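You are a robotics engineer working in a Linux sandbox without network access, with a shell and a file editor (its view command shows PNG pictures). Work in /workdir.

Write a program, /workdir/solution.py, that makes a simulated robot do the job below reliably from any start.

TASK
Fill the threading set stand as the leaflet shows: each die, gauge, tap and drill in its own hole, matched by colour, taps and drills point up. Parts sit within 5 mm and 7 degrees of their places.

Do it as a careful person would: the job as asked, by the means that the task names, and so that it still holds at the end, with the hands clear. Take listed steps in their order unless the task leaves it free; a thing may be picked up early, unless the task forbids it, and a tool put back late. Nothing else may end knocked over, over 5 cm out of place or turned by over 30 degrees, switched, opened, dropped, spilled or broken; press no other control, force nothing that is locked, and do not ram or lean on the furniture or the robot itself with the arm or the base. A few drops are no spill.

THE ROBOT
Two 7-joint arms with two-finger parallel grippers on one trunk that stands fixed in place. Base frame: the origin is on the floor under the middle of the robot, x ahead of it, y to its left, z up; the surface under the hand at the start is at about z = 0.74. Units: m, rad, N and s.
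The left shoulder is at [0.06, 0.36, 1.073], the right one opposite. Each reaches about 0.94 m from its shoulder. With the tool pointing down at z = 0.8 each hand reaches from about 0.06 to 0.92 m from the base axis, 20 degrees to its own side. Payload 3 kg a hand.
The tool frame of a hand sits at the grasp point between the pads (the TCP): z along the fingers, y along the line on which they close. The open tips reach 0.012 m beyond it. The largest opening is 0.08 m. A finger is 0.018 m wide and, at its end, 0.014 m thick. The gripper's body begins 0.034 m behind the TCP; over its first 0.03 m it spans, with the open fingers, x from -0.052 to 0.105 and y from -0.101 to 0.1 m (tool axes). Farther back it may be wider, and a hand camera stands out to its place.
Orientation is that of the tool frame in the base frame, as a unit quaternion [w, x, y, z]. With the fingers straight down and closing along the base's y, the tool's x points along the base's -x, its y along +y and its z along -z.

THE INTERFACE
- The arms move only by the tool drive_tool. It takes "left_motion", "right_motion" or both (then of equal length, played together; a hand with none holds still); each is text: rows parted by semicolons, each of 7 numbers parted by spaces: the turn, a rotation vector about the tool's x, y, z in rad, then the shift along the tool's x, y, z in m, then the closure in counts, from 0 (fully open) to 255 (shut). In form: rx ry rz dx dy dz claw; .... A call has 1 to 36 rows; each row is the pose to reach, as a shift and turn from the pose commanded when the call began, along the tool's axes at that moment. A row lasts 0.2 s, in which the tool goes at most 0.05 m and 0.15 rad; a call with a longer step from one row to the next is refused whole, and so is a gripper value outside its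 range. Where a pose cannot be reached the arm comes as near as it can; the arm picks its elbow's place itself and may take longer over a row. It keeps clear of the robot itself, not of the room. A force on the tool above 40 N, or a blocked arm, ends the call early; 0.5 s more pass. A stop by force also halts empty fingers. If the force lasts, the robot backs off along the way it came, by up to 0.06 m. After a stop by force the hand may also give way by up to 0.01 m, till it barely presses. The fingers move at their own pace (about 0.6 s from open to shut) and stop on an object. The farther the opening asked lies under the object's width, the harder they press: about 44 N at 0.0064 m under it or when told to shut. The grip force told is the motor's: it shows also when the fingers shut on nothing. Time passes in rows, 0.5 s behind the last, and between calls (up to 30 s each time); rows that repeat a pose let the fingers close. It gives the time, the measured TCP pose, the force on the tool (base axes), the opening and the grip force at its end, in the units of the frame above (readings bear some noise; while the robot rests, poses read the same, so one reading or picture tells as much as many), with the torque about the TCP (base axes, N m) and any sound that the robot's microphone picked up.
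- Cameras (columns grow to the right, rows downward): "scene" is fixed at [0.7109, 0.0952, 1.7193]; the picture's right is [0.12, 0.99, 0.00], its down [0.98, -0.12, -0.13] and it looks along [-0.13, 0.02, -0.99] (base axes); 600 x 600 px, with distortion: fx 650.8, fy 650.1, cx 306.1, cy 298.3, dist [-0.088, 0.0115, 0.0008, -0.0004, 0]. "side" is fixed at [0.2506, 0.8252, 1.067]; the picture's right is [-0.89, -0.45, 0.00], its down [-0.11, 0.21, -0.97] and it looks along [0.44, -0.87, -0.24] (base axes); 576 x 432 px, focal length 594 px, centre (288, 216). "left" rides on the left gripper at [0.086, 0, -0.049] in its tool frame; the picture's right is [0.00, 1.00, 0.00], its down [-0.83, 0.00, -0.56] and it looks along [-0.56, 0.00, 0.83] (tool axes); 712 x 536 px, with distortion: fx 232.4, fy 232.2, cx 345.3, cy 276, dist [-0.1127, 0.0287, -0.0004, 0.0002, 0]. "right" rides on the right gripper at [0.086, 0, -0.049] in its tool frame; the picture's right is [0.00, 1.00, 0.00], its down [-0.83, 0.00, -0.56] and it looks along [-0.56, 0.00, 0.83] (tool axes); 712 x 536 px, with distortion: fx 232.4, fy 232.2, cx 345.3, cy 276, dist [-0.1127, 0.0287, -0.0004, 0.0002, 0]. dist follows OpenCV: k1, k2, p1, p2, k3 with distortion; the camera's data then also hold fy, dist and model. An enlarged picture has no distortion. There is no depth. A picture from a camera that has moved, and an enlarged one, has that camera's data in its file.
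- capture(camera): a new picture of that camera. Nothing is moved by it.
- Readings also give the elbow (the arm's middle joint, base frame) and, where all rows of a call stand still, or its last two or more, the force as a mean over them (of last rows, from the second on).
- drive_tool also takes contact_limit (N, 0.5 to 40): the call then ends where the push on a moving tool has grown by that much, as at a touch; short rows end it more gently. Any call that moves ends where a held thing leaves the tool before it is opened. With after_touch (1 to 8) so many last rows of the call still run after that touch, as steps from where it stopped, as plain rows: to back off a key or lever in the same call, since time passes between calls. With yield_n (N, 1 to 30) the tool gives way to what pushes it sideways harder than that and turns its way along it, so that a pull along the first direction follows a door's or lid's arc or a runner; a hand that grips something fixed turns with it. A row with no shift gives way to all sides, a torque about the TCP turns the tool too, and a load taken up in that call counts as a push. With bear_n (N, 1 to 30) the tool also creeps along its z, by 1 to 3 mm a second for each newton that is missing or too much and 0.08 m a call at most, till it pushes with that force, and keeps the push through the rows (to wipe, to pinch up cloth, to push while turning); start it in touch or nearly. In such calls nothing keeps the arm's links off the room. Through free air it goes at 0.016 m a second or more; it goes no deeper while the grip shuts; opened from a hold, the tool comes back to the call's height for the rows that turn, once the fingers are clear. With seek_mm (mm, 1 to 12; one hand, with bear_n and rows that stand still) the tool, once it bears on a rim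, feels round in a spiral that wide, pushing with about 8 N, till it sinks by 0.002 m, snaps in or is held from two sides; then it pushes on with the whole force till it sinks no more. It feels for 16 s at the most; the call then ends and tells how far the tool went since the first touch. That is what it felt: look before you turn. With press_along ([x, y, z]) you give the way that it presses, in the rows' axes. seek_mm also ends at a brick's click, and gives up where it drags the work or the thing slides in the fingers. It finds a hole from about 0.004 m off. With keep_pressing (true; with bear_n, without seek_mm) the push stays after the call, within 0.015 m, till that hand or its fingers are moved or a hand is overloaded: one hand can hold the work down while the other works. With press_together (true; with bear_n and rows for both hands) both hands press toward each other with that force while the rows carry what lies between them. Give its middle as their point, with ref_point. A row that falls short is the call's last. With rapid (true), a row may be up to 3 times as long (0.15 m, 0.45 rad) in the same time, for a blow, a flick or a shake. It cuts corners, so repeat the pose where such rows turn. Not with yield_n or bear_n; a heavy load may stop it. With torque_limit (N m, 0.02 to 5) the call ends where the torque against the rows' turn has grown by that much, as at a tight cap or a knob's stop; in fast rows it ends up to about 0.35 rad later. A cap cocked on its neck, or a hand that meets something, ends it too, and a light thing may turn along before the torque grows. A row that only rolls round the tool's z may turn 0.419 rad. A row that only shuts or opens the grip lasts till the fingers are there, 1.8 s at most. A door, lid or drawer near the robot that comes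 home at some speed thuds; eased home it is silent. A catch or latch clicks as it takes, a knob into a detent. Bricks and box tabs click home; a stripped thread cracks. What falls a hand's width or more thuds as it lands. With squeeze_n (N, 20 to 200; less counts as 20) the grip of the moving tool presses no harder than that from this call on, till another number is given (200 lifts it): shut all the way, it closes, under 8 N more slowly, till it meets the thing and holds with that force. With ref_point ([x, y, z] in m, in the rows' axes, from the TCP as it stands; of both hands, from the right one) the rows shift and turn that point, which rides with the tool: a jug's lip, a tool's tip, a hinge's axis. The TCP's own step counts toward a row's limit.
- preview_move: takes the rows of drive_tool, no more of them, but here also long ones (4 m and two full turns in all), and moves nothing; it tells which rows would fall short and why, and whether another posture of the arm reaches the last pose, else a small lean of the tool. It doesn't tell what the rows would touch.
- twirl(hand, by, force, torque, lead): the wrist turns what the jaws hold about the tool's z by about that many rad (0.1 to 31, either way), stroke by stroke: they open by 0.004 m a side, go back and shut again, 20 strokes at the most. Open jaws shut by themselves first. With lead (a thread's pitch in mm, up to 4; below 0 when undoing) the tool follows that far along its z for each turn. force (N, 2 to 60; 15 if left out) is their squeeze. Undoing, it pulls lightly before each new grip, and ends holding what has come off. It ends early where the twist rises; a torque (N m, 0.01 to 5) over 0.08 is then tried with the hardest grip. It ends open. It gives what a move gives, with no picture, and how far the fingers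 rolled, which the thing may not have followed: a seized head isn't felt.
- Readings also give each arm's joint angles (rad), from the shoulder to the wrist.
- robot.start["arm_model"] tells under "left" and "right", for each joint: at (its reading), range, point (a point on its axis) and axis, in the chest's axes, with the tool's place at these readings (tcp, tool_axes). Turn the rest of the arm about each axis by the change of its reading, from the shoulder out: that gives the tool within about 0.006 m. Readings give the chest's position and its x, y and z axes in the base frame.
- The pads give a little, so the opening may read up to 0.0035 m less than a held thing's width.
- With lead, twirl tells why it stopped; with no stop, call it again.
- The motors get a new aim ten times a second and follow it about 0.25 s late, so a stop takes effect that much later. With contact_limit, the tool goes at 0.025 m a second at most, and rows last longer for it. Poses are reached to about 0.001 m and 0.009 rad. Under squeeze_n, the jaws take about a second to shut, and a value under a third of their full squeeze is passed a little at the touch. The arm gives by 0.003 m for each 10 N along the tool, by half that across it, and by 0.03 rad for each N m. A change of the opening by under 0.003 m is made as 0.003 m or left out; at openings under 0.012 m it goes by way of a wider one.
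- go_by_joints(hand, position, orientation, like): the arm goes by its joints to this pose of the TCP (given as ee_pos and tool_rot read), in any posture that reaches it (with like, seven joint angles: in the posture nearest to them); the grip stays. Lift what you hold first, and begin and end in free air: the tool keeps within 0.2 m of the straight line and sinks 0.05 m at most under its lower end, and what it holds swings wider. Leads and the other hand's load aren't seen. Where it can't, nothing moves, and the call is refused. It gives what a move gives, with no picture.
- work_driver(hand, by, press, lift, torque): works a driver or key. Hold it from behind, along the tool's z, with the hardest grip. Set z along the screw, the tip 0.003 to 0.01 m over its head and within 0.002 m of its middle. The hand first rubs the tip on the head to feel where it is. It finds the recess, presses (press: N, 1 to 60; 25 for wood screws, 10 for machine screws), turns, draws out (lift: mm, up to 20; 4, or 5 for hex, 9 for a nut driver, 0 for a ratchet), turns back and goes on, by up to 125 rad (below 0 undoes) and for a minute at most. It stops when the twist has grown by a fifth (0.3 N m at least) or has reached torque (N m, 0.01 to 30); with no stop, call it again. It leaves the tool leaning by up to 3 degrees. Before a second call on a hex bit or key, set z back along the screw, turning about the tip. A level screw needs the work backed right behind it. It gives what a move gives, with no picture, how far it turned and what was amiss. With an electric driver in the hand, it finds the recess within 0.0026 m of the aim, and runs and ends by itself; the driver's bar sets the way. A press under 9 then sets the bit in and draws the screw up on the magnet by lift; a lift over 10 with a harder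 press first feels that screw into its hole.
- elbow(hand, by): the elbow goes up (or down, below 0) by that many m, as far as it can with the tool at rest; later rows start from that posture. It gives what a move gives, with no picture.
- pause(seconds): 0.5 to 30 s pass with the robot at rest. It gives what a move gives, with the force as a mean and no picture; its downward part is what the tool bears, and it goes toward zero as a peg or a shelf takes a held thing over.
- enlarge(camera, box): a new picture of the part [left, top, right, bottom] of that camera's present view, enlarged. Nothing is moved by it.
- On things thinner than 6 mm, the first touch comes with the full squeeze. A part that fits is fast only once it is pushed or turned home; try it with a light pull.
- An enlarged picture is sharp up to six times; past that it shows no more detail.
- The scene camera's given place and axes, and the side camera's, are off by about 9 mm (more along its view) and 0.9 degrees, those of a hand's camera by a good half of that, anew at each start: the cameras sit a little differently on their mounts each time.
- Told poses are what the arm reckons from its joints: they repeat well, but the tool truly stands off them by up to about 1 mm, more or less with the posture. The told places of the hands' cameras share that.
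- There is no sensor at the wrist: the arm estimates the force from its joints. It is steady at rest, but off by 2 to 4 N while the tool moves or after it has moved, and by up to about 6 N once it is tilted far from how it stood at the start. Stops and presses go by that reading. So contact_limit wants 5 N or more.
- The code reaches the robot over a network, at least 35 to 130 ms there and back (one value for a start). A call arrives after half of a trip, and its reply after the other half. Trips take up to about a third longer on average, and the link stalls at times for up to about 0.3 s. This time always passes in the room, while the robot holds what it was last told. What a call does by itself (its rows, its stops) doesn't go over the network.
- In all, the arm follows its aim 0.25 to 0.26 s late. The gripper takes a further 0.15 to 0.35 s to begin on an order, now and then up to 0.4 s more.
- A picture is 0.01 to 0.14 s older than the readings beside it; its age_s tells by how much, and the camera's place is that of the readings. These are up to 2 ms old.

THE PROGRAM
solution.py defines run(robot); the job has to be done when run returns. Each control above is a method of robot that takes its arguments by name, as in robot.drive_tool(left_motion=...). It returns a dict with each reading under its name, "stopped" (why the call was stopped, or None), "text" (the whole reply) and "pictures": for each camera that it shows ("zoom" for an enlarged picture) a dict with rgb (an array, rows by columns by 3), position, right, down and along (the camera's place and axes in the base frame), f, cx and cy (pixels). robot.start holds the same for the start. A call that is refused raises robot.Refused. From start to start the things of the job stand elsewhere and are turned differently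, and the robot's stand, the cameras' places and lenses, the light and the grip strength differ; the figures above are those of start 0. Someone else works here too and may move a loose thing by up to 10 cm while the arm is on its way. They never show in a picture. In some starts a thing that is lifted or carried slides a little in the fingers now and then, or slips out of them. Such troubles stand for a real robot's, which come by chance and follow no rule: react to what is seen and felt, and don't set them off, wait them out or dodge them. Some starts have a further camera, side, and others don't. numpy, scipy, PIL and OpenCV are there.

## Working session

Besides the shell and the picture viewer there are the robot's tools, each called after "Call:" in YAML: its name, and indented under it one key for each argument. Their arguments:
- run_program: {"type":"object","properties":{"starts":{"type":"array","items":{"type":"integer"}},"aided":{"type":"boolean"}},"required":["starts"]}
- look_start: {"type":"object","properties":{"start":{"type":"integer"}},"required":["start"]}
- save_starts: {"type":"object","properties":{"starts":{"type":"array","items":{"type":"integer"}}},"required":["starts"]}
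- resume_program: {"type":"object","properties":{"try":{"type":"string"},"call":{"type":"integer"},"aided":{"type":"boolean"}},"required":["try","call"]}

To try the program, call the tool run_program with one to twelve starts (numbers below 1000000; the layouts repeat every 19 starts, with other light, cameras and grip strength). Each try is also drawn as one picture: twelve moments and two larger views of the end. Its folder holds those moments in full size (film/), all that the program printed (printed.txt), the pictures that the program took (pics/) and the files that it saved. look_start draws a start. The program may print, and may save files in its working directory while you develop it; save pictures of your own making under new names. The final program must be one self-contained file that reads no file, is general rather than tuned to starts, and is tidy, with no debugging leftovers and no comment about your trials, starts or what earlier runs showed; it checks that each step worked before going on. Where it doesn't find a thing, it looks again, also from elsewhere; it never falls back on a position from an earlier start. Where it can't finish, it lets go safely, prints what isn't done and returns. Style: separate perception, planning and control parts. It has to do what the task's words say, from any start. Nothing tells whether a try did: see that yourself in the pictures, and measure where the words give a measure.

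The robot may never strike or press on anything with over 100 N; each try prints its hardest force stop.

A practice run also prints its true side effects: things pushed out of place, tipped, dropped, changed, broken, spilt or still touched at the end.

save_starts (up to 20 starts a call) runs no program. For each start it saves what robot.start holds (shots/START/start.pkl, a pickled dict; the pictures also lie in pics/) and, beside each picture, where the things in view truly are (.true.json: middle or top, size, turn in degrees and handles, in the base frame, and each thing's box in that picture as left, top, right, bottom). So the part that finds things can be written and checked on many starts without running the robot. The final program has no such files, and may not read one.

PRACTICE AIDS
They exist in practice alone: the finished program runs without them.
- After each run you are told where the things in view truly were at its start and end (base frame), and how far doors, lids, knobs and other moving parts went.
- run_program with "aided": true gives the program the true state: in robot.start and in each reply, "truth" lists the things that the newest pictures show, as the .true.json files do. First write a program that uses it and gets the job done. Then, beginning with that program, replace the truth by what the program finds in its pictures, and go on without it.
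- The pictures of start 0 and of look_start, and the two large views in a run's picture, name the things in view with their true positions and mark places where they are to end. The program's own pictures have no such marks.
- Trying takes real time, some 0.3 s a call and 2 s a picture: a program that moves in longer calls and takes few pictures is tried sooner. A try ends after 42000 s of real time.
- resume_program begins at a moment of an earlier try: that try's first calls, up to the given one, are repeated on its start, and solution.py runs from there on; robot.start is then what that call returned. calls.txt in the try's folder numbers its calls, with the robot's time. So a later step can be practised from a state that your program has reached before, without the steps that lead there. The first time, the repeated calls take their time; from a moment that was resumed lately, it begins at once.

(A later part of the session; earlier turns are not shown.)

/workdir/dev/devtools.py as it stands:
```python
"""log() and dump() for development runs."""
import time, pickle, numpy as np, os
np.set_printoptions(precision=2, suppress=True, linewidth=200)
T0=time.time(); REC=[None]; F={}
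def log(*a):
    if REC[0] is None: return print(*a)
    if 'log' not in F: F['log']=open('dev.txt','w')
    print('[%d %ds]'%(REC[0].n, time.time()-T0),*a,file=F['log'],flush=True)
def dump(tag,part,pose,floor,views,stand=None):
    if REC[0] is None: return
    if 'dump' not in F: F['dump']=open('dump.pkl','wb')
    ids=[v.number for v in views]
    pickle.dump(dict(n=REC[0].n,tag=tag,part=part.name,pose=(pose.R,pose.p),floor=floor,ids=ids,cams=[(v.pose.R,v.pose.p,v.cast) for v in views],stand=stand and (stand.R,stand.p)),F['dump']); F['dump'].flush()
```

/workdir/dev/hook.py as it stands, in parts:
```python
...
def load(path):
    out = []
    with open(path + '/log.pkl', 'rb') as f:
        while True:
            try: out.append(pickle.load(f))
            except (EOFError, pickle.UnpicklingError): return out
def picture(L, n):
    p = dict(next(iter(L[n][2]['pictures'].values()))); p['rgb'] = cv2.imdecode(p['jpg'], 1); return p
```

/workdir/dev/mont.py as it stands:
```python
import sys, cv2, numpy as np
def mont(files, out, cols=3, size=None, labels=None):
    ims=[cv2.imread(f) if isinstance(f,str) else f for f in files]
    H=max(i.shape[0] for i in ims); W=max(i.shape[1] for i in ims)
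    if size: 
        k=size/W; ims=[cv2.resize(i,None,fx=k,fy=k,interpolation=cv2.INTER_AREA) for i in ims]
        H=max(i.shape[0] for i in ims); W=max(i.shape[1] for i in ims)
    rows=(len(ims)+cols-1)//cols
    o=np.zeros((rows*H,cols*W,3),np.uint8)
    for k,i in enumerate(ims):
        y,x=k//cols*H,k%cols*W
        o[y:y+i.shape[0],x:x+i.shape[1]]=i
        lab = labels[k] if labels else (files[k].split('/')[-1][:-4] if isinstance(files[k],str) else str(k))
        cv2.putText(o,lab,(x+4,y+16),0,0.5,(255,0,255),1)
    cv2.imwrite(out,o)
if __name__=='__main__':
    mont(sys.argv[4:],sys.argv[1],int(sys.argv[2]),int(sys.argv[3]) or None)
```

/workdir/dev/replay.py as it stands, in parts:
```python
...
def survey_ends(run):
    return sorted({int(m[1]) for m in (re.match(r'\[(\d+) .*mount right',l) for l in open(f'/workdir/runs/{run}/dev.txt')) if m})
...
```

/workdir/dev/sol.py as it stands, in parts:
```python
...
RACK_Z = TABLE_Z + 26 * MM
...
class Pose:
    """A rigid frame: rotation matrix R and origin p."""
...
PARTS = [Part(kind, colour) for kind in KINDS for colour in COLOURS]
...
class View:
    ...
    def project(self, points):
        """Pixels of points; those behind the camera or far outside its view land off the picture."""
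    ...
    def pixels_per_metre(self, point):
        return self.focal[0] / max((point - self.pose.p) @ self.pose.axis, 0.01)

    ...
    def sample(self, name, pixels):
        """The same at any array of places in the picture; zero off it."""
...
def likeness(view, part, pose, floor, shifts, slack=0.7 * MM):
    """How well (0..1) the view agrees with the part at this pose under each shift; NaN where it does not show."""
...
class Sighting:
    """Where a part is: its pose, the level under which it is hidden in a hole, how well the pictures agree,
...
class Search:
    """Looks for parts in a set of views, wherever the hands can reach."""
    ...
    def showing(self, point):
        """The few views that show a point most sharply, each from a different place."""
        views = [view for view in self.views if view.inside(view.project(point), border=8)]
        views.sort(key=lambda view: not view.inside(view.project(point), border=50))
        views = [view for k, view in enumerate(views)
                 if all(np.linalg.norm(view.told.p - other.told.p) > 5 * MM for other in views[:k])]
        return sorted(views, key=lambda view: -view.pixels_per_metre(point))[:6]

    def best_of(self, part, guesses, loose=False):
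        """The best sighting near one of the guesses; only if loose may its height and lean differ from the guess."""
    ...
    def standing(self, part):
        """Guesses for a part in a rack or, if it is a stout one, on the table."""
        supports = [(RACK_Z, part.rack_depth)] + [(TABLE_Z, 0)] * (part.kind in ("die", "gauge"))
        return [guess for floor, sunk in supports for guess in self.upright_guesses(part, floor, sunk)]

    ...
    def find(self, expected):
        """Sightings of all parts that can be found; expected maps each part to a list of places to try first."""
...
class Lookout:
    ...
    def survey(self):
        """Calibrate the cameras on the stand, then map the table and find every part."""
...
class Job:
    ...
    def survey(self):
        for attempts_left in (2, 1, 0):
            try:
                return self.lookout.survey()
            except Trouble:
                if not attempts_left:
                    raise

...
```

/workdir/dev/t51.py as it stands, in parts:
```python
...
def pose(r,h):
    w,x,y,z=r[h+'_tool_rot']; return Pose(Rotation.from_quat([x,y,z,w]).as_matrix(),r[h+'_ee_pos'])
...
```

Call:
run_program:
  starts: [133,134,135,136,144,151]

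```text
start 133: the program ran to its end; ended at 633 s after 686 calls; force stops 0; side effects: none; picture: runs/028_start133/film.png
truly, at the start (base frame, m): threading set stand middle [0.662, 0.131, 0.758], turned 163.0 degrees; yellow-banded round die middle [0.491, -0.094, 0.77], turned -89.0 degrees; thread plug gauge middle [0.667, 0.296, 0.779], turned -90.0 degrees; yellow-banded thread tap middle [0.666, -0.118, 0.78], turned -89.0 degrees; yellow-banded drill bit middle [0.783, 0.296, 0.798], turned -90.0 degrees; blue-banded round die middle [0.609, 0.322, 0.771], turned -90.0 degrees; thread plug gauge middle [0.608, -0.118, 0.781], turned -89.0 degrees; blue-banded thread tap middle [0.725, 0.348, 0.784], turned -90.0 degrees; blue-banded drill bit middle [0.723, -0.065, 0.802], turned -89.0 degrees; red-banded round die middle [0.551, 0.322, 0.773], turned -90.0 degrees; thread plug gauge middle [0.607, -0.066, 0.783], turned -89.0 degrees; red-banded thread tap middle [0.725, 0.296, 0.788], turned -90.0 degrees; red-banded drill bit middle [0.724, -0.117, 0.81], turned -89.0 degrees; green-banded round die middle [0.549, -0.093, 0.775], turned -89.0 degrees; thread plug gauge middle [0.663, 0.395, 0.779], turned 135.0 degrees; green-banded thread tap middle [0.665, -0.066, 0.795], turned -89.0 degrees
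truly, at the end (base frame, m): threading set stand middle [0.662, 0.131, 0.758], turned 163.0 degrees; yellow-banded round die middle [0.761, 0.155, 0.776], turned -24.0 degrees; thread plug gauge middle [0.746, 0.107, 0.789], turned -126.0 degrees; yellow-banded thread tap middle [0.735, 0.071, 0.79], turned -99.0 degrees; yellow-banded drill bit middle [0.724, 0.036, 0.808], turned -99.0 degrees; blue-banded round die middle [0.705, 0.172, 0.776], turned -145.0 degrees; thread plug gauge middle [0.691, 0.124, 0.791], turned -65.0 degrees; blue-banded thread tap middle [0.679, 0.088, 0.794], turned -135.0 degrees; blue-banded drill bit middle [0.669, 0.053, 0.812], turned -78.0 degrees; red-banded round die middle [0.65, 0.189, 0.778], turned -65.0 degrees; thread plug gauge middle [0.635, 0.142, 0.793], turned 5.0 degrees; red-banded thread tap middle [0.624, 0.105, 0.798], turned -161.0 degrees; red-banded drill bit middle [0.613, 0.07, 0.82], turned -68.0 degrees; green-banded round die middle [0.594, 0.206, 0.78], turned 41.0 degrees; thread plug gauge middle [0.58, 0.158, 0.795], turned -5.0 degrees; green-banded thread tap middle [0.568, 0.122, 0.805], turned -29.0 degrees
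All parts are in their holes.

start 134: the program ran to its end; ended at 644 s after 771 calls; force stops 0; side effects: none; picture: runs/028_start134/film.png
truly, at the start (base frame, m): threading set stand middle [0.631, 0.014, 0.758], turned 167.0 degrees; yellow-banded round die middle [0.551, -0.219, 0.77], turned -84.0 degrees; thread plug gauge middle [0.649, 0.203, 0.779], turned -98.0 degrees; yellow-banded thread tap middle [0.727, -0.225, 0.78], turned -84.0 degrees; yellow-banded drill bit middle [0.764, 0.188, 0.798], turned -98.0 degrees; blue-banded round die middle [0.595, 0.237, 0.771], turned -98.0 degrees; thread plug gauge middle [0.669, -0.232, 0.781], turned -84.0 degrees; blue-banded thread tap middle [0.713, 0.247, 0.784], turned -98.0 degrees; blue-banded drill bit middle [0.778, -0.167, 0.802], turned -84.0 degrees; red-banded round die middle [0.537, 0.245, 0.773], turned -98.0 degrees; thread plug gauge middle [0.663, -0.18, 0.783], turned -84.0 degrees; red-banded thread tap middle [0.706, 0.196, 0.788], turned -98.0 degrees; red-banded drill bit middle [0.784, -0.219, 0.81], turned -84.0 degrees; green-banded round die middle [0.608, -0.212, 0.775], turned -84.0 degrees; thread plug gauge middle [0.656, 0.255, 0.785], turned -98.0 degrees; green-banded thread tap middle [0.721, -0.174, 0.795], turned -84.0 degrees
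truly, at the end (base frame, m): threading set stand middle [0.631, 0.014, 0.758], turned 167.0 degrees; yellow-banded round die middle [0.728, 0.045, 0.776], turned -34.0 degrees; thread plug gauge middle [0.716, -0.005, 0.789], turned -125.0 degrees; yellow-banded thread tap middle [0.707, -0.041, 0.79], turned -59.0 degrees; yellow-banded drill bit middle [0.698, -0.077, 0.808], turned -96.0 degrees; blue-banded round die middle [0.672, 0.058, 0.776], turned -133.0 degrees; thread plug gauge middle [0.66, 0.009, 0.791], turned -46.0 degrees; blue-banded thread tap middle [0.651, -0.028, 0.794], turned -162.0 degrees; blue-banded drill bit middle [0.642, -0.064, 0.812], turned -75.0 degrees; red-banded round die middle [0.615, 0.071, 0.778], turned -95.0 degrees; thread plug gauge middle [0.603, 0.023, 0.793], turned 150.0 degrees; red-banded thread tap middle [0.594, -0.014, 0.798], turned -164.0 degrees; red-banded drill bit middle [0.586, -0.05, 0.82], turned -64.0 degrees; green-banded round die middle [0.559, 0.085, 0.78], turned 6.0 degrees; thread plug gauge middle [0.547, 0.037, 0.795], turned -142.0 degrees; green-banded thread tap middle [0.538, -0.001, 0.805], turned -18.0 degrees
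red die: it is not where it was seen
All parts are in their holes.

start 135: the program ran to its end; ended at 662 s after 699 calls; force stops 0; side effects: none; picture: runs/028_start135/film.png
truly, at the start (base frame, m): threading set stand middle [0.689, 0.01, 0.758], turned -81.0 degrees; yellow-banded round die middle [0.526, -0.222, 0.77], turned -92.0 degrees; thread plug gauge middle [0.584, 0.207, 0.779], turned -96.0 degrees; yellow-banded thread tap middle [0.699, -0.253, 0.78], turned -92.0 degrees; yellow-banded drill bit middle [0.7, 0.195, 0.798], turned -96.0 degrees; blue-banded round die middle [0.529, 0.239, 0.771], turned -96.0 degrees; thread plug gauge middle [0.641, -0.252, 0.781], turned -92.0 degrees; blue-banded thread tap middle [0.647, 0.253, 0.784], turned -96.0 degrees; blue-banded drill bit middle [0.759, -0.203, 0.802], turned -92.0 degrees; red-banded round die middle [0.472, 0.245, 0.773], turned -96.0 degrees; thread plug gauge middle [0.643, -0.2, 0.783], turned -92.0 degrees; red-banded thread tap middle [0.642, 0.201, 0.788], turned -96.0 degrees; red-banded drill bit middle [0.757, -0.255, 0.81], turned -92.0 degrees; green-banded round die middle [0.584, -0.224, 0.775], turned -92.0 degrees; thread plug gauge middle [0.59, 0.259, 0.785], turned -96.0 degrees; green-banded thread tap middle [0.701, -0.201, 0.795], turned -92.0 degrees
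truly, at the end (base frame, m): threading set stand middle [0.689, 0.01, 0.758], turned -81.0 degrees; yellow-banded round die middle [0.625, 0.089, 0.776], turned -61.0 degrees; thread plug gauge middle [0.674, 0.096, 0.789], turned -132.0 degrees; yellow-banded thread tap middle [0.711, 0.101, 0.79], turned -104.0 degrees; yellow-banded drill bit middle [0.749, 0.107, 0.808], turned -98.0 degrees; blue-banded round die middle [0.633, 0.03, 0.776], turned -151.0 degrees; thread plug gauge middle [0.683, 0.039, 0.791], turned -101.0 degrees; blue-banded thread tap middle [0.72, 0.044, 0.794], turned 155.0 degrees; blue-banded drill bit middle [0.757, 0.049, 0.812], turned 8.0 degrees; red-banded round die middle [0.641, -0.026, 0.778], turned -116.0 degrees; thread plug gauge middle [0.691, -0.019, 0.793], turned -165.0 degrees; red-banded thread tap middle [0.729, -0.013, 0.798], turned -101.0 degrees; red-banded drill bit middle [0.765, -0.008, 0.82], turned 31.0 degrees; green-banded round die middle [0.651, -0.084, 0.78], turned -7.0 degrees; thread plug gauge middle [0.7, -0.076, 0.795], turned -140.0 degrees; green-banded thread tap middle [0.738, -0.071, 0.805], turned 89.0 degrees
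All parts are in their holes.

start 136: the program ran to its end; ended at 822 s after 818 calls; force stops 0; side effects: none; picture: runs/028_start136/film.png
truly, at the start (base frame, m): threading set stand middle [0.779, 0.131, 0.758], turned 87.0 degrees; yellow-banded round die middle [0.554, -0.094, 0.77], turned -95.0 degrees; thread plug gauge middle [0.767, 0.296, 0.779], turned -90.0 degrees; yellow-banded thread tap middle [0.725, -0.134, 0.78], turned -95.0 degrees; yellow-banded drill bit middle [0.883, 0.296, 0.798], turned -90.0 degrees; blue-banded round die middle [0.709, 0.322, 0.771], turned -90.0 degrees; thread plug gauge middle [0.667, -0.13, 0.781], turned -95.0 degrees; blue-banded thread tap middle [0.825, 0.348, 0.784], turned -90.0 degrees; blue-banded drill bit middle [0.787, -0.087, 0.802], turned -95.0 degrees; red-banded round die middle [0.651, 0.322, 0.773], turned -90.0 degrees; thread plug gauge middle [0.672, -0.078, 0.783], turned -95.0 degrees; red-banded thread tap middle [0.825, 0.296, 0.788], turned -90.0 degrees; red-banded drill bit middle [0.783, -0.139, 0.81], turned -95.0 degrees; green-banded round die middle [0.612, -0.099, 0.775], turned -95.0 degrees; thread plug gauge middle [0.777, 0.426, 0.75], turned 8.0 degrees; green-banded thread tap middle [0.729, -0.083, 0.795], turned -95.0 degrees
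truly, at the end (base frame, m): threading set stand middle [0.778, 0.13, 0.758], turned 87.0 degrees; yellow-banded round die middle [0.825, 0.041, 0.776], turned -160.0 degrees; thread plug gauge middle [0.775, 0.043, 0.789], turned -121.0 degrees; yellow-banded thread tap middle [0.737, 0.046, 0.79], turned -150.0 degrees; yellow-banded drill bit middle [0.701, 0.047, 0.808], turned 5.0 degrees; blue-banded round die middle [0.828, 0.098, 0.776], turned 170.0 degrees; thread plug gauge middle [0.778, 0.102, 0.791], turned -65.0 degrees; blue-banded thread tap middle [0.741, 0.104, 0.794], turned -55.0 degrees; blue-banded drill bit middle [0.704, 0.105, 0.812], turned -108.0 degrees; red-banded round die middle [0.832, 0.157, 0.778], turned 177.0 degrees; thread plug gauge middle [0.781, 0.159, 0.793], turned 0.0 degrees; red-banded thread tap middle [0.743, 0.161, 0.798], turned -80.0 degrees; red-banded drill bit middle [0.706, 0.163, 0.82], turned -113.0 degrees; green-banded round die middle [0.834, 0.215, 0.78], turned -65.0 degrees; thread plug gauge middle [0.784, 0.218, 0.795], turned -120.0 degrees; green-banded thread tap middle [0.746, 0.219, 0.805], turned 95.0 degrees
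red die: it is no longer in the fingers
All parts are in their holes.

start 144: the program ran to its end; ended at 730 s after 796 calls; force stops 0; side effects: none; picture: runs/028_start144/film.png
truly, at the start (base frame, m): threading set stand middle [0.761, -0.037, 0.758], turned -82.0 degrees; yellow-banded round die middle [0.623, -0.253, 0.77], turned -101.0 degrees; thread plug gauge middle [0.759, 0.137, 0.779], turned -91.0 degrees; yellow-banded thread tap middle [0.788, -0.313, 0.78], turned -101.0 degrees; yellow-banded drill bit middle [0.875, 0.134, 0.798], turned -91.0 degrees; blue-banded round die middle [0.701, 0.164, 0.771], turned -91.0 degrees; thread plug gauge middle [0.731, -0.302, 0.781], turned -101.0 degrees; blue-banded thread tap middle [0.818, 0.187, 0.784], turned -91.0 degrees; blue-banded drill bit middle [0.855, -0.274, 0.802], turned -101.0 degrees; red-banded round die middle [0.643, 0.165, 0.773], turned -91.0 degrees; thread plug gauge middle [0.741, -0.251, 0.783], turned -101.0 degrees; red-banded thread tap middle [0.817, 0.135, 0.788], turned -91.0 degrees; red-banded drill bit middle [0.845, -0.325, 0.81], turned -101.0 degrees; green-banded round die middle [0.679, -0.265, 0.775], turned -101.0 degrees; thread plug gauge middle [0.744, 0.25, 0.779], turned -123.0 degrees; green-banded thread tap middle [0.798, -0.262, 0.795], turned -101.0 degrees
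truly, at the end (base frame, m): threading set stand middle [0.76, -0.038, 0.758], turned -82.0 degrees; yellow-banded round die middle [0.696, 0.041, 0.776], turned -71.0 degrees; thread plug gauge middle [0.745, 0.048, 0.789], turned -131.0 degrees; yellow-banded thread tap middle [0.782, 0.054, 0.79], turned -50.0 degrees; yellow-banded drill bit middle [0.819, 0.059, 0.808], turned -135.0 degrees; blue-banded round die middle [0.703, -0.017, 0.776], turned -71.0 degrees; thread plug gauge middle [0.753, -0.009, 0.791], turned -48.0 degrees; blue-banded thread tap middle [0.791, -0.004, 0.794], turned -55.0 degrees; blue-banded drill bit middle [0.827, 0.002, 0.812], turned -4.0 degrees; red-banded round die middle [0.713, -0.074, 0.778], turned -131.0 degrees; thread plug gauge middle [0.762, -0.067, 0.793], turned -115.0 degrees; red-banded thread tap middle [0.799, -0.061, 0.798], turned -80.0 degrees; red-banded drill bit middle [0.836, -0.056, 0.82], turned -120.0 degrees; green-banded round die middle [0.721, -0.131, 0.78], turned 4.0 degrees; thread plug gauge middle [0.771, -0.124, 0.795], turned 162.0 degrees; green-banded thread tap middle [0.808, -0.118, 0.805], turned -36.0 degrees
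blue die: it is not where it was seen
All parts are in their holes.

start 151: the program ran to its end; ended at 2149 s after 1822 calls; force stops 0; side effects: none; picture: runs/028_start151/film.png
truly, at the start (base frame, m): threading set stand middle [0.789, 0.063, 0.758], turned -102.0 degrees; yellow-banded round die middle [0.612, -0.148, 0.77], turned -93.0 degrees; thread plug gauge middle [0.762, 0.239, 0.779], turned -90.0 degrees; yellow-banded thread tap middle [0.785, -0.183, 0.78], turned -93.0 degrees; yellow-banded drill bit middle [0.878, 0.239, 0.798], turned -90.0 degrees; blue-banded round die middle [0.704, 0.266, 0.771], turned -90.0 degrees; thread plug gauge middle [0.727, -0.18, 0.781], turned -93.0 degrees; blue-banded thread tap middle [0.82, 0.291, 0.784], turned -90.0 degrees; blue-banded drill bit middle [0.846, -0.134, 0.802], turned -93.0 degrees; red-banded round die middle [0.646, 0.266, 0.773], turned -90.0 degrees; thread plug gauge middle [0.73, -0.128, 0.783], turned -93.0 degrees; red-banded thread tap middle [0.82, 0.239, 0.788], turned -90.0 degrees; red-banded drill bit middle [0.843, -0.186, 0.81], turned -93.0 degrees; green-banded round die middle [0.67, -0.151, 0.775], turned -93.0 degrees; thread plug gauge middle [0.777, 0.351, 0.779], turned -14.0 degrees; green-banded thread tap middle [0.788, -0.131, 0.795], turned -93.0 degrees
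truly, at the end (base frame, m): threading set stand middle [0.789, 0.063, 0.758], turned -102.0 degrees; yellow-banded round die middle [0.756, 0.159, 0.776], turned -113.0 degrees; thread plug gauge middle [0.805, 0.149, 0.789], turned -70.0 degrees; yellow-banded thread tap middle [0.842, 0.141, 0.79], turned -117.0 degrees; yellow-banded drill bit middle [0.879, 0.134, 0.808], turned -81.0 degrees; blue-banded round die middle [0.704, 0.266, 0.771], turned -90.0 degrees; thread plug gauge middle [0.793, 0.092, 0.791], turned -120.0 degrees; blue-banded thread tap middle [0.83, 0.084, 0.794], turned -74.0 degrees; blue-banded drill bit middle [0.867, 0.077, 0.812], turned -130.0 degrees; red-banded round die middle [0.732, 0.046, 0.778], turned -106.0 degrees; thread plug gauge middle [0.781, 0.035, 0.793], turned -40.0 degrees; red-banded thread tap middle [0.818, 0.028, 0.798], turned -109.0 degrees; red-banded drill bit middle [0.855, 0.02, 0.82], turned -127.0 degrees; green-banded round die middle [0.72, -0.012, 0.78], turned 7.0 degrees; thread plug gauge middle [0.769, -0.021, 0.795], turned -15.0 degrees; green-banded thread tap middle [0.807, -0.03, 0.805], turned -31.0 degrees
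yellow tap: it is no longer in the fingers
blue die: the fingers did not get hold of it
Not in their holes: blue die
```

```bash
cd /workdir && grep -h "mem " runs/028_*/dev.txt | awk '{print $4}' | tr '\n' ' '; echo; grep -n -E "found|leg |TROUBLE|room|NO WAY|  at |hover|down|grasp|DRAG|cannot" runs/028_start151/dev.txt | grep -v -E "hover 0.[7-9]|grasp 0.0[0-9]* 0.[6-9]" | cut -c1-170 | head -120
```

```text
237 251 233 246 246 250 250 253 254 254 236 250 250 304 317 317 317 317 317 
3:[78 184s] found 0.57 - 0.91 0.92 0.98 0.78 0.94 0.87 0.77 0.75 0.76 0.66 0.82 0.77 0.84 0.85
4:[87 217s] found 0.52 - 0.91 0.92 0.98 0.78 0.94 0.87 0.77 0.75 0.76 0.66 0.82 0.77 0.84 0.85
5:[98 246s] found 0.89 - 0.91 0.92 0.98 0.78 0.94 0.87 0.77 0.75 0.76 0.66 0.82 0.77 0.84 0.85
6:[136 317s] found 0.89 - 0.91 0.92 0.98 0.78 0.94 0.87 0.77 0.75 0.76 0.66 0.82 0.77 0.84 0.85
7:[204 422s] found 0.89 - 0.91 0.92 0.98 0.78 0.94 0.87 0.77 0.75 0.76 0.66 0.82 0.77 0.84 0.85
9:[207 433s] leg red die left 0.0 tilt 0  
18:[239 478s] leg green die right 0.1 tilt 0  
27:[272 523s] leg yellow die left 0.4 tilt 0  
36:[305 575s] leg red gauge right 2.0 tilt 20  
45:[342 626s] leg blue gauge left 3.0 tilt -30  
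54:[379 684s] leg yellow gauge left 0.7 tilt 10  
63:[413 731s] leg green gauge left 4.1 tilt -20  
65:[417 735s] leg green gauge left 4.1 tilt -20  
74:[452 796s] leg yellow tap right 8.4 tilt -10  VIA [ 0.73 -0.13  0.75]
83:[487 841s] leg yellow tap left 2.5 tilt 20  
87:[499 859s] TROUBLE yellow tap it is no longer in the fingers
90:[579 961s] found 0.86* - 0.86* 0.89* 0.94* 0.61* 0.84* 0.86* 0.74 0.75 0.75 0.68 0.83 0.77 0.84 0.85
91:[588 988s] found 0.86* - 0.86* 0.89* 0.94* 0.61* 0.84* 0.86* 0.74 0.75 0.75 0.68 0.83 0.77 0.84 0.85
92:[628 1054s] found 0.86* - 0.86* 0.89* 0.94* 0.61* 0.84* 0.86* 0.74 0.75 0.75 0.68 0.83 0.77 0.84 0.85
93:[706 1172s] found 0.86* - 0.86* 0.89* 0.94* 0.61* 0.84* 0.86* 0.74 0.75 0.75 0.68 0.83 0.77 0.84 0.85
94:[706 1172s]   at yellow tap [ 730.32 -129.49  744.34] [-0. -0.  1.] 0.766
96:[708 1189s] leg yellow tap left 2.9 tilt 20  
98:[714 1196s] down [0.54 0.86 0.7 ] [ 1.5 -1.2  3.2]
106:[742 1232s] leg blue tap left 1.9 tilt -20  
115:[776 1275s] leg red tap left 1.9 tilt 20  
124:[813 1324s] leg green tap right 1.1 tilt 20  
125:[816 1328s] hover 0.58 [ 0.24  0.05  0.02 -0.38 -0.24 -0.  ]
133:[846 1372s] leg blue drill right 8.3 tilt 20  VIA [ 0.73 -0.13  0.75]
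142:[881 1408s] leg blue drill left 2.3 tilt -30  
152:[919 1461s] leg red drill right 3.0 tilt -40  
161:[955 1504s] leg green drill left 2.8 tilt -40  
174:[994 1553s] leg yellow drill left 2.0 tilt -30  
185:[1105 1668s] found 0.86* - 0.85* 0.89* 0.91* 0.64* 0.86* 0.86* 0.72* 0.60* 0.71* 0.70* 0.73* 0.65* 0.74* 0.71*
186:[1116 1693s] found 0.86* - 0.85* 0.89* 0.91* 0.64* 0.86* 0.86* 0.72* 0.60* 0.71* 0.70* 0.73* 0.65* 0.74* 0.71*
187:[1154 1744s] found 0.86* - 0.85* 0.89* 0.91* 0.64* 0.86* 0.86* 0.72* 0.60* 0.71* 0.70* 0.73* 0.65* 0.74* 0.71*
188:[1222 1828s] found 0.86* - 0.85* 0.89* 0.91* 0.64* 0.86* 0.86* 0.72* 0.60* 0.71* 0.70* 0.73* 0.65* 0.74* 0.71*
192:[1299 1908s] found 0.84* - 0.85* 0.90* 0.92* 0.64* 0.85* 0.86* 0.72* 0.60* 0.72* 0.71* 0.73* 0.65* 0.75* 0.70*
193:[1310 1931s] found 0.84* - 0.85* 0.90* 0.92* 0.64* 0.85* 0.86* 0.72* 0.60* 0.72* 0.71* 0.73* 0.65* 0.75* 0.70*
194:[1348 1979s] found 0.84* - 0.85* 0.90* 0.92* 0.64* 0.85* 0.86* 0.72* 0.60* 0.72* 0.71* 0.73* 0.65* 0.75* 0.70*
195:[1416 2060s] found 0.84* 0.46 0.85* 0.90* 0.92* 0.64* 0.85* 0.86* 0.72* 0.60* 0.72* 0.71* 0.73* 0.65* 0.75* 0.70*
196:[1425 2087s] found 0.84* 0.46 0.85* 0.90* 0.92* 0.64* 0.85* 0.86* 0.72* 0.60* 0.72* 0.71* 0.73* 0.65* 0.75* 0.70*
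197:[1425 2087s]   at blue die [ 766.62 -361.06  755.04] [-0.12 -0.04  0.99] 0.0
199:[1426 2092s] leg blue die right 6.7 tilt 24  
200:[1429 2096s] hover 0.57 [ 0.39 -1.49  0.06  0.07 -0.06  0.01]
201:[1431 2105s] down [0.24 0.67 3.75] [0.6 2.6 2.7]
202:[1432 2108s] TROUBLE blue die the fingers did not get hold of it
205:[1509 2185s] found 0.86* - 0.86* 0.88* 0.92* 0.65* 0.86* 0.87* 0.74* 0.60* 0.72* 0.70* 0.75* 0.66* 0.73* 0.71*
206:[1520 2209s] found 0.86* - 0.86* 0.88* 0.92* 0.65* 0.86* 0.87* 0.74* 0.60* 0.72* 0.70* 0.75* 0.66* 0.73* 0.71*
207:[1558 2259s] found 0.86* - 0.86* 0.88* 0.92* 0.65* 0.86* 0.87* 0.74* 0.60* 0.72* 0.70* 0.75* 0.66* 0.73* 0.71*
208:[1626 2343s] found 0.86* - 0.86* 0.88* 0.92* 0.65* 0.86* 0.87* 0.74* 0.60* 0.72* 0.70* 0.75* 0.66* 0.73* 0.71*
212:[1703 2424s] found 0.85* - 0.86* 0.89* 0.91* 0.65* 0.86* 0.86* 0.73* 0.60* 0.71* 0.70* 0.72* 0.66* 0.73* 0.70*
213:[1714 2448s] found 0.85* - 0.86* 0.89* 0.91* 0.65* 0.86* 0.86* 0.73* 0.60* 0.71* 0.70* 0.72* 0.66* 0.73* 0.70*
214:[1752 2499s] found 0.85* - 0.86* 0.89* 0.91* 0.65* 0.86* 0.86* 0.73* 0.60* 0.71* 0.70* 0.72* 0.66* 0.73* 0.70*
215:[1820 2591s] found 0.85* - 0.86* 0.89* 0.91* 0.65* 0.86* 0.86* 0.73* 0.60* 0.71* 0.70* 0.72* 0.66* 0.73* 0.70*
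```

```bash
cd /workdir/dev && cat > t57.py <<'E'
import sys,importlib
if sys.argv[1]=='old': sys.modules['sol']=importlib.import_module('sol_old')
import hook,replay
from sol import *
from mont import mont
run=sys.argv[2]
L=hook.load('/workdir/runs/'+run)
end=replay.survey_ends(run)[0]
St,V,cal,miss,leaf=replay.survey(L,end)
s=Search(V,St,leaf)
ims=[];labs=[]
for part,xy in ((PARTS[1],(.704,.266)),(PARTS[0],(.612,-.148))):
    g=s.standing(part); print(part.name,[(x.pose.p*1000).round() for x in g])
    seen=s.best_of(part,g); print(' best',seen.pose.p,seen.score)
    true=Sighting(Pose(p=[*xy,RACK_Z]),RACK_Z)
    seen=s.best_of(part,[true]); print(' true',seen.pose.p,seen.score)
    top=np.array([*xy,RACK_Z+part.length])
    for v in s.showing(top):
        a=np.radians(np.arange(0,360,10)); pts=top+np.c_[np.cos(a),np.sin(a),0*a]*part.foot_radius*.8
        lg=v.sample('log',v.project(pts)); st=v.sample('steel',v.project(pts))
        print('  ',getattr(v,'number',0),v.cast,np.median(lg-lg[:,1:2],0),np.median(lg[:,1]),st.mean(),likeness(v,part,seen.pose if seen.score else true.pose,RACK_Z,np.zeros((1,3))))
        if sys.argv[1]=='new':
            c=v.project(top).astype(int); h=int(v.pixels_per_metre(top)*.045)
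            im=np.pad(hook.picture(L,v.number)['rgb'][:,:,::-1],((h,h),(h,h),(0,0)))[c[1]:c[1]+2*h,c[0]:c[0]+2*h]
            ims.append(cv2.resize(im,(300,300),interpolation=cv2.INTER_CUBIC)); labs.append(str(v.number))
if ims: mont(ims,'/workdir/v/a.png',6,None,labs)
E
python3 t57.py old 028_start151; python3 t57.py new 028_start151
```

```text
blue die [array([ 761., -356.,  766.]), array([665., 520., 766.]), array([ 764., -303.,  766.]), array([693., 537., 766.]), array([611., 483., 766.]), array([609., 526., 740.]), array([ 768., -366.,  740.]), array([ 957., -176.,  740.]), array([ 956., -122.,  740.]), array([956., -87., 740.])]
 best [0.66 0.52 0.77] 0.2705678198724708
 true [0.7  0.27 0.77] 0.8072105950335344
   0 [0.01 0.   0.03] [-0.02  0.   -0.02] 5.4915 1.25 [0.82]
   0 [-0.01  0.    0.08] [-0.02  0.   -0.02] 5.3645 1.25 [0.8]
   0 [-0.01  0.    0.08] [-0.    0.   -0.04] 5.5465 1.25 [0.74]
   0 [0.01 0.   0.03] [-0.03  0.   -0.01] 5.1935005 1.25 [0.77]
   0 [-0.01  0.    0.08] [ 0.01  0.   -0.08] 5.5885 1.25 [0.81]
   0 [0.01 0.   0.03] [-0.02  0.   -0.03] 5.2095003 1.25 [0.78]
yellow die [array([ 765., -303.,  766.]), array([ 968., -120.,  766.]), array([614., 481., 766.]), array([968., -87., 766.]), array([ 612., -147.,  766.]), array([608., 532., 740.]), array([ 959., -179.,  740.]), array([ 960., -122.,  740.]), array([960., -87., 740.]), array([959., -56., 740.])]
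 best [ 0.61 -0.15  0.77] 0.9373342055167478
 true [ 0.61 -0.15  0.77] 0.9373342055167478
   0 [0.01 0.   0.03] [-0.02  0.   -0.01] 5.5105 1.25 [0.94]
   0 [0.01 0.   0.03] [-0.03  0.   -0.01] 5.4465003 1.25 [0.59]
   0 [-0.01  0.    0.08] [-0.03  0.   -0.02] 5.0060005 1.25 [0.8]
   0 [0.01 0.   0.03] [-0.01  0.   -0.02] 5.493 1.25 [0.94]
   0 [-0.01  0.    0.08] [-0.03  0.   -0.02] 5.0355005 1.25 [0.67]
   0 [-0.03  0.    0.09] [ 0.01  0.   -0.07] 5.5690002 1.25 [0.94]
blue die [array([ 759., -354.,  766.]), array([663., 519., 766.]), array([693., 537., 766.]), array([611., 483., 766.]), array([ 764., -302.,  766.]), array([609., 528., 740.]), array([ 770., -368.,  740.]), array([ 957., -176.,  740.]), array([ 957., -122.,  740.]), array([957., -87., 740.])]
 best [0.66 0.52 0.77] 0.2740969373463603
 true [0.7  0.27 0.77] 0.8080383935166536
   77 [0.01 0.   0.03] [-0.01  0.   -0.01] 2.8488371 1.25 [0.82]
   26 [-0.01  0.    0.08] [-0.03  0.   -0.02] 2.7209303 1.25 [0.8]
   18 [-0.01  0.    0.08] [-0.    0.   -0.05] 2.9069767 1.25 [0.73]
   67 [0.01 0.   0.03] [-0.03  0.   -0.01] 2.5581396 1.25 [0.78]
   34 [-0.01  0.    0.08] [ 0.01  0.   -0.08] 2.9534883 1.25 [0.8]
   60 [0.01 0.   0.03] [-0.03  0.   -0.02] 2.5697675 1.25 [0.78]
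yellow die [array([ 765., -303.,  766.]), array([614., 483., 766.]), array([ 969., -120.,  766.]), array([663., 522., 766.]), array([969., -87., 766.]), array([608., 531., 740.]), array([ 957., -179.,  740.]), array([ 959., -122.,  740.]), array([ 959., -155.,  740.]), array([959., -56., 740.])]
 best [ 0.76 -0.3   0.77] 0.5676598719062735
 true [ 0.61 -0.15  0.77] 0.9374251485336015
   62 [0.01 0.   0.03] [-0.03  0.   -0.01] 2.872093 1.25 [0.94]
   54 [0.01 0.   0.03] [-0.03  0.   -0.01] 2.8081393 1.25 [0.59]
   28 [-0.01  0.    0.08] [-0.03  0.   -0.02] 2.360465 1.25 [0.81]
   68 [0.01 0.   0.03] [-0.01  0.   -0.02] 2.8488371 1.25 [0.94]
   35 [-0.01  0.    0.08] [-0.03  0.   -0.02] 2.3953488 1.25 [0.67]
   10 [-0.03  0.    0.08] [ 0.01  0.   -0.06] 2.9302325 1.25 [0.94]
```

View /workdir/v/a.png

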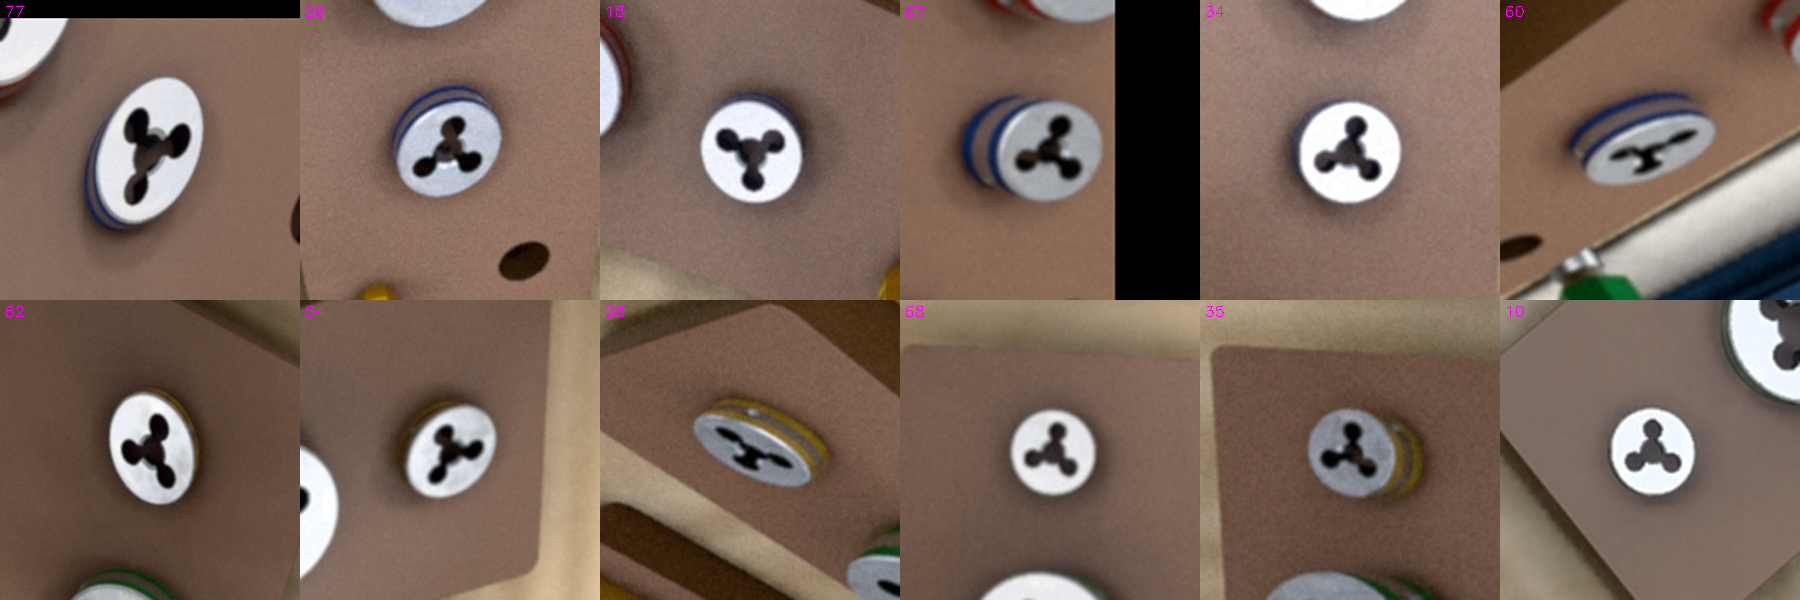

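```bash
cd /workdir/dev && ls ../runs | tr '\n' ' '; cat > t58.py <<'E'
"""cache first surveys: views + found poses"""
import sys,pickle,os,glob
import hook,replay
from sol import *
os.makedirs('/tmp/sv',exist_ok=True)
for run in sys.argv[1:]:
    try:
        L=hook.load('/workdir/runs/'+run); end=replay.survey_ends(run)[0]
        if end>110: continue
        St,V,cal,miss,leaf=replay.survey(L,end)
    except Exception as e: print('skip',run,repr(e)[:50]); continue
    f=Search(V,St,leaf).find({p:[] for p in PARTS})
    pickle.dump((St,V,leaf,{p.name:(s.pose,s.floor,s.score) for p,s in f.items()}),open(f'/tmp/sv/{run}.pkl','wb'))
    print(run,round(miss*1e3,2),' '.join('%.2f'%f[p].score if p in f else '-' for p in PARTS),flush=True)
E
export OMP_NUM_THREADS=1 OPENBLAS_NUM_THREADS=1
R=$(python3 - <<'E'
import os,re
best={}
for r in sorted(os.listdir('/workdir/runs')):
    f=f'/workdir/runs/{r}/dev.txt'
    if os.path.exists(f):
        m=re.search(r'\[(\d+) .*mount right',open(f).read())
        if m and int(m[1])<110 and 'resume' not in r: best.setdefault(r.split('start')[1],[]).append(r)
print(' '.join(v[0] if len(v)==1 else v[-1] for v in best.values()))
E
); echo; echo $R | wc -w; echo $R | tr ' ' '\n' | xargs -P2 -n6 python3 t58.py > o1.txt 2>&1; sort o1.txt
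```

```text
002_start3 004_start0 005_start0 006_start0 007_start0 008_start0 008_start11 008_start18 008_start27 008_start29 008_start3 008_start36 008_start4 009_start1 010_start5 011_start5 012_start5 013_start1 014_start1 015_start1 016_start1 017_start5 018_start11 018_start18 018_start3 019_start22 019_start30 020_start22 021_start22 021_start30 022_start1 022_start2 022_start4 022_start6 023_start2 023_start4 024_start4 025_start102 025_start103 025_start104 025_start105 025_start107 026_start108 026_start109 026_start110 026_start111 026_start112 027_start114 027_start115 027_start116 027_start117 027_start118 027_start119 027_start120 027_start125 027_start132 028_start133 028_start134 028_start135 028_start136 028_start144 028_start151 
35
017_start5 0.27 0.86 0.89 0.93 0.92 0.99 0.81 0.94 0.95 0.78 0.75 0.77 0.65 0.85 0.75 0.82 0.85
018_start11 0.13 0.88 0.85 0.92 0.92 0.99 0.88 0.94 0.92 0.77 0.73 0.74 0.65 0.80 0.73 0.77 0.81
018_start18 0.18 0.93 0.86 0.91 0.92 0.98 0.75 0.94 0.93 0.74 0.76 0.74 0.64 0.81 0.75 0.79 0.83
018_start3 0.24 0.94 0.94 0.93 0.94 0.99 0.82 0.95 0.89 0.76 0.78 0.76 0.68 0.85 0.79 0.81 0.85
021_start22 0.14 0.89 0.87 0.92 0.91 0.98 0.81 0.96 0.89 0.75 0.73 0.77 0.61 0.82 0.67 0.53 0.80
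021_start30 0.16 0.81 0.85 0.93 0.93 0.99 0.80 0.94 0.94 0.78 0.76 0.73 0.64 0.83 0.70 0.79 0.84
022_start1 0.15 0.88 0.91 0.94 0.94 0.99 0.82 0.95 0.86 0.76 0.76 0.75 0.64 0.84 0.74 0.80 0.86
022_start6 0.2 0.81 0.93 0.93 0.93 0.99 0.86 0.95 0.87 0.77 0.74 0.74 0.63 0.85 0.77 0.81 0.86
023_start2 0.1 0.88 0.92 0.93 0.93 0.99 0.87 0.98 0.86 0.76 0.71 0.71 0.63 0.82 0.70 0.80 0.82
024_start4 0.33 0.86 0.91 0.92 0.91 0.98 0.73 0.91 0.81 0.78 0.68 0.73 0.84 0.84 0.75 0.80 0.84
025_start102 0.33 0.90 0.88 0.92 0.91 0.99 0.79 0.94 0.88 0.76 0.75 0.75 0.66 0.82 0.76 0.80 0.85
025_start103 0.31 0.87 0.85 0.94 0.94 0.98 0.87 0.95 0.92 0.75 0.79 0.77 0.68 0.81 0.80 0.84 0.85
025_start104 0.25 0.90 0.93 0.93 0.94 0.99 0.84 0.95 0.92 0.81 0.77 0.78 0.70 0.84 0.84 0.87 0.89
025_start105 0.21 0.89 0.88 0.95 0.93 0.98 0.84 0.96 0.95 0.74 0.78 0.78 0.68 0.84 0.76 0.79 0.87
025_start107 0.46 0.91 0.92 0.94 0.95 0.99 0.89 0.95 0.92 0.76 0.78 0.78 0.70 0.85 0.76 0.80 0.88
026_start108 0.09 0.88 0.83 0.92 0.93 0.99 0.81 0.92 0.94 0.77 0.77 0.76 0.69 0.82 0.73 0.80 0.82
026_start109 0.32 0.80 0.90 0.92 0.94 0.98 0.77 0.95 0.90 0.74 0.75 0.75 0.64 0.81 0.77 0.76 0.84
026_start110 0.14 0.77 0.85 0.92 0.92 0.99 0.82 0.98 0.87 0.78 0.76 0.74 0.63 0.82 0.72 0.80 0.84
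026_start111 0.15 0.87 0.93 0.94 0.91 0.98 0.80 0.97 0.90 0.75 0.75 0.75 0.65 0.83 0.75 0.76 0.86
026_start112 0.39 0.92 0.90 0.94 0.92 0.98 0.86 0.95 0.96 0.75 0.75 0.77 0.68 0.84 0.78 0.79 0.80
027_start114 0.17 0.85 0.93 0.94 0.94 0.99 0.88 0.96 0.92 0.76 0.75 0.74 0.64 0.85 0.77 0.77 0.86
027_start115 0.27 0.93 0.91 0.94 0.95 0.99 0.84 0.96 0.89 0.78 0.77 0.76 0.69 0.84 0.75 0.84 0.85
027_start116 0.22 0.80 0.93 0.91 0.93 0.99 0.82 0.95 0.77 0.78 0.73 0.72 0.65 0.82 0.77 0.81 0.83
027_start117 0.13 0.93 0.92 0.94 0.93 0.99 0.85 0.95 0.90 0.76 0.79 0.77 0.67 0.84 0.76 0.82 0.87
027_start118 0.23 0.86 0.82 0.92 0.93 0.99 0.78 0.95 0.82 0.74 0.73 0.72 0.64 0.80 0.71 0.75 0.80
027_start119 0.38 0.84 0.91 0.94 0.93 0.98 0.85 0.98 0.90 0.76 0.69 0.74 0.64 0.85 0.73 0.78 0.86
027_start120 0.36 0.86 0.94 0.95 0.93 0.99 0.93 0.95 0.92 0.79 0.77 0.77 0.66 0.86 0.82 0.85 0.89
027_start125 0.12 0.86 0.93 0.94 0.94 0.99 0.83 0.94 0.93 0.77 0.79 0.75 0.67 0.84 0.72 0.82 0.86
027_start132 0.25 0.89 0.91 0.93 0.93 0.99 0.76 0.96 0.90 0.76 0.76 0.74 0.64 0.81 0.75 0.79 0.84
028_start133 0.25 0.87 0.90 0.92 0.94 0.98 0.92 0.96 0.93 0.75 0.77 0.74 0.66 0.83 0.79 0.77 0.86
028_start134 0.19 0.92 0.90 0.94 0.93 0.98 0.79 0.95 0.88 0.74 0.75 0.74 0.65 0.85 0.67 0.79 0.84
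028_start135 0.12 0.88 0.91 0.94 0.94 0.99 0.90 0.97 0.87 0.78 0.73 0.73 0.64 0.85 0.76 0.85 0.84
028_start136 0.22 0.94 0.94 0.94 0.94 0.99 0.89 0.96 0.87 0.74 0.79 0.77 0.67 0.86 0.76 0.82 0.87
028_start144 0.21 0.87 0.93 0.95 0.95 0.99 0.88 0.94 0.95 0.81 0.79 0.78 0.69 0.85 0.80 0.85 0.88
028_start151 0.38 0.57 - 0.91 0.92 0.98 0.77 0.94 0.87 0.77 0.75 0.76 0.65 0.82 0.77 0.84 0.85
```

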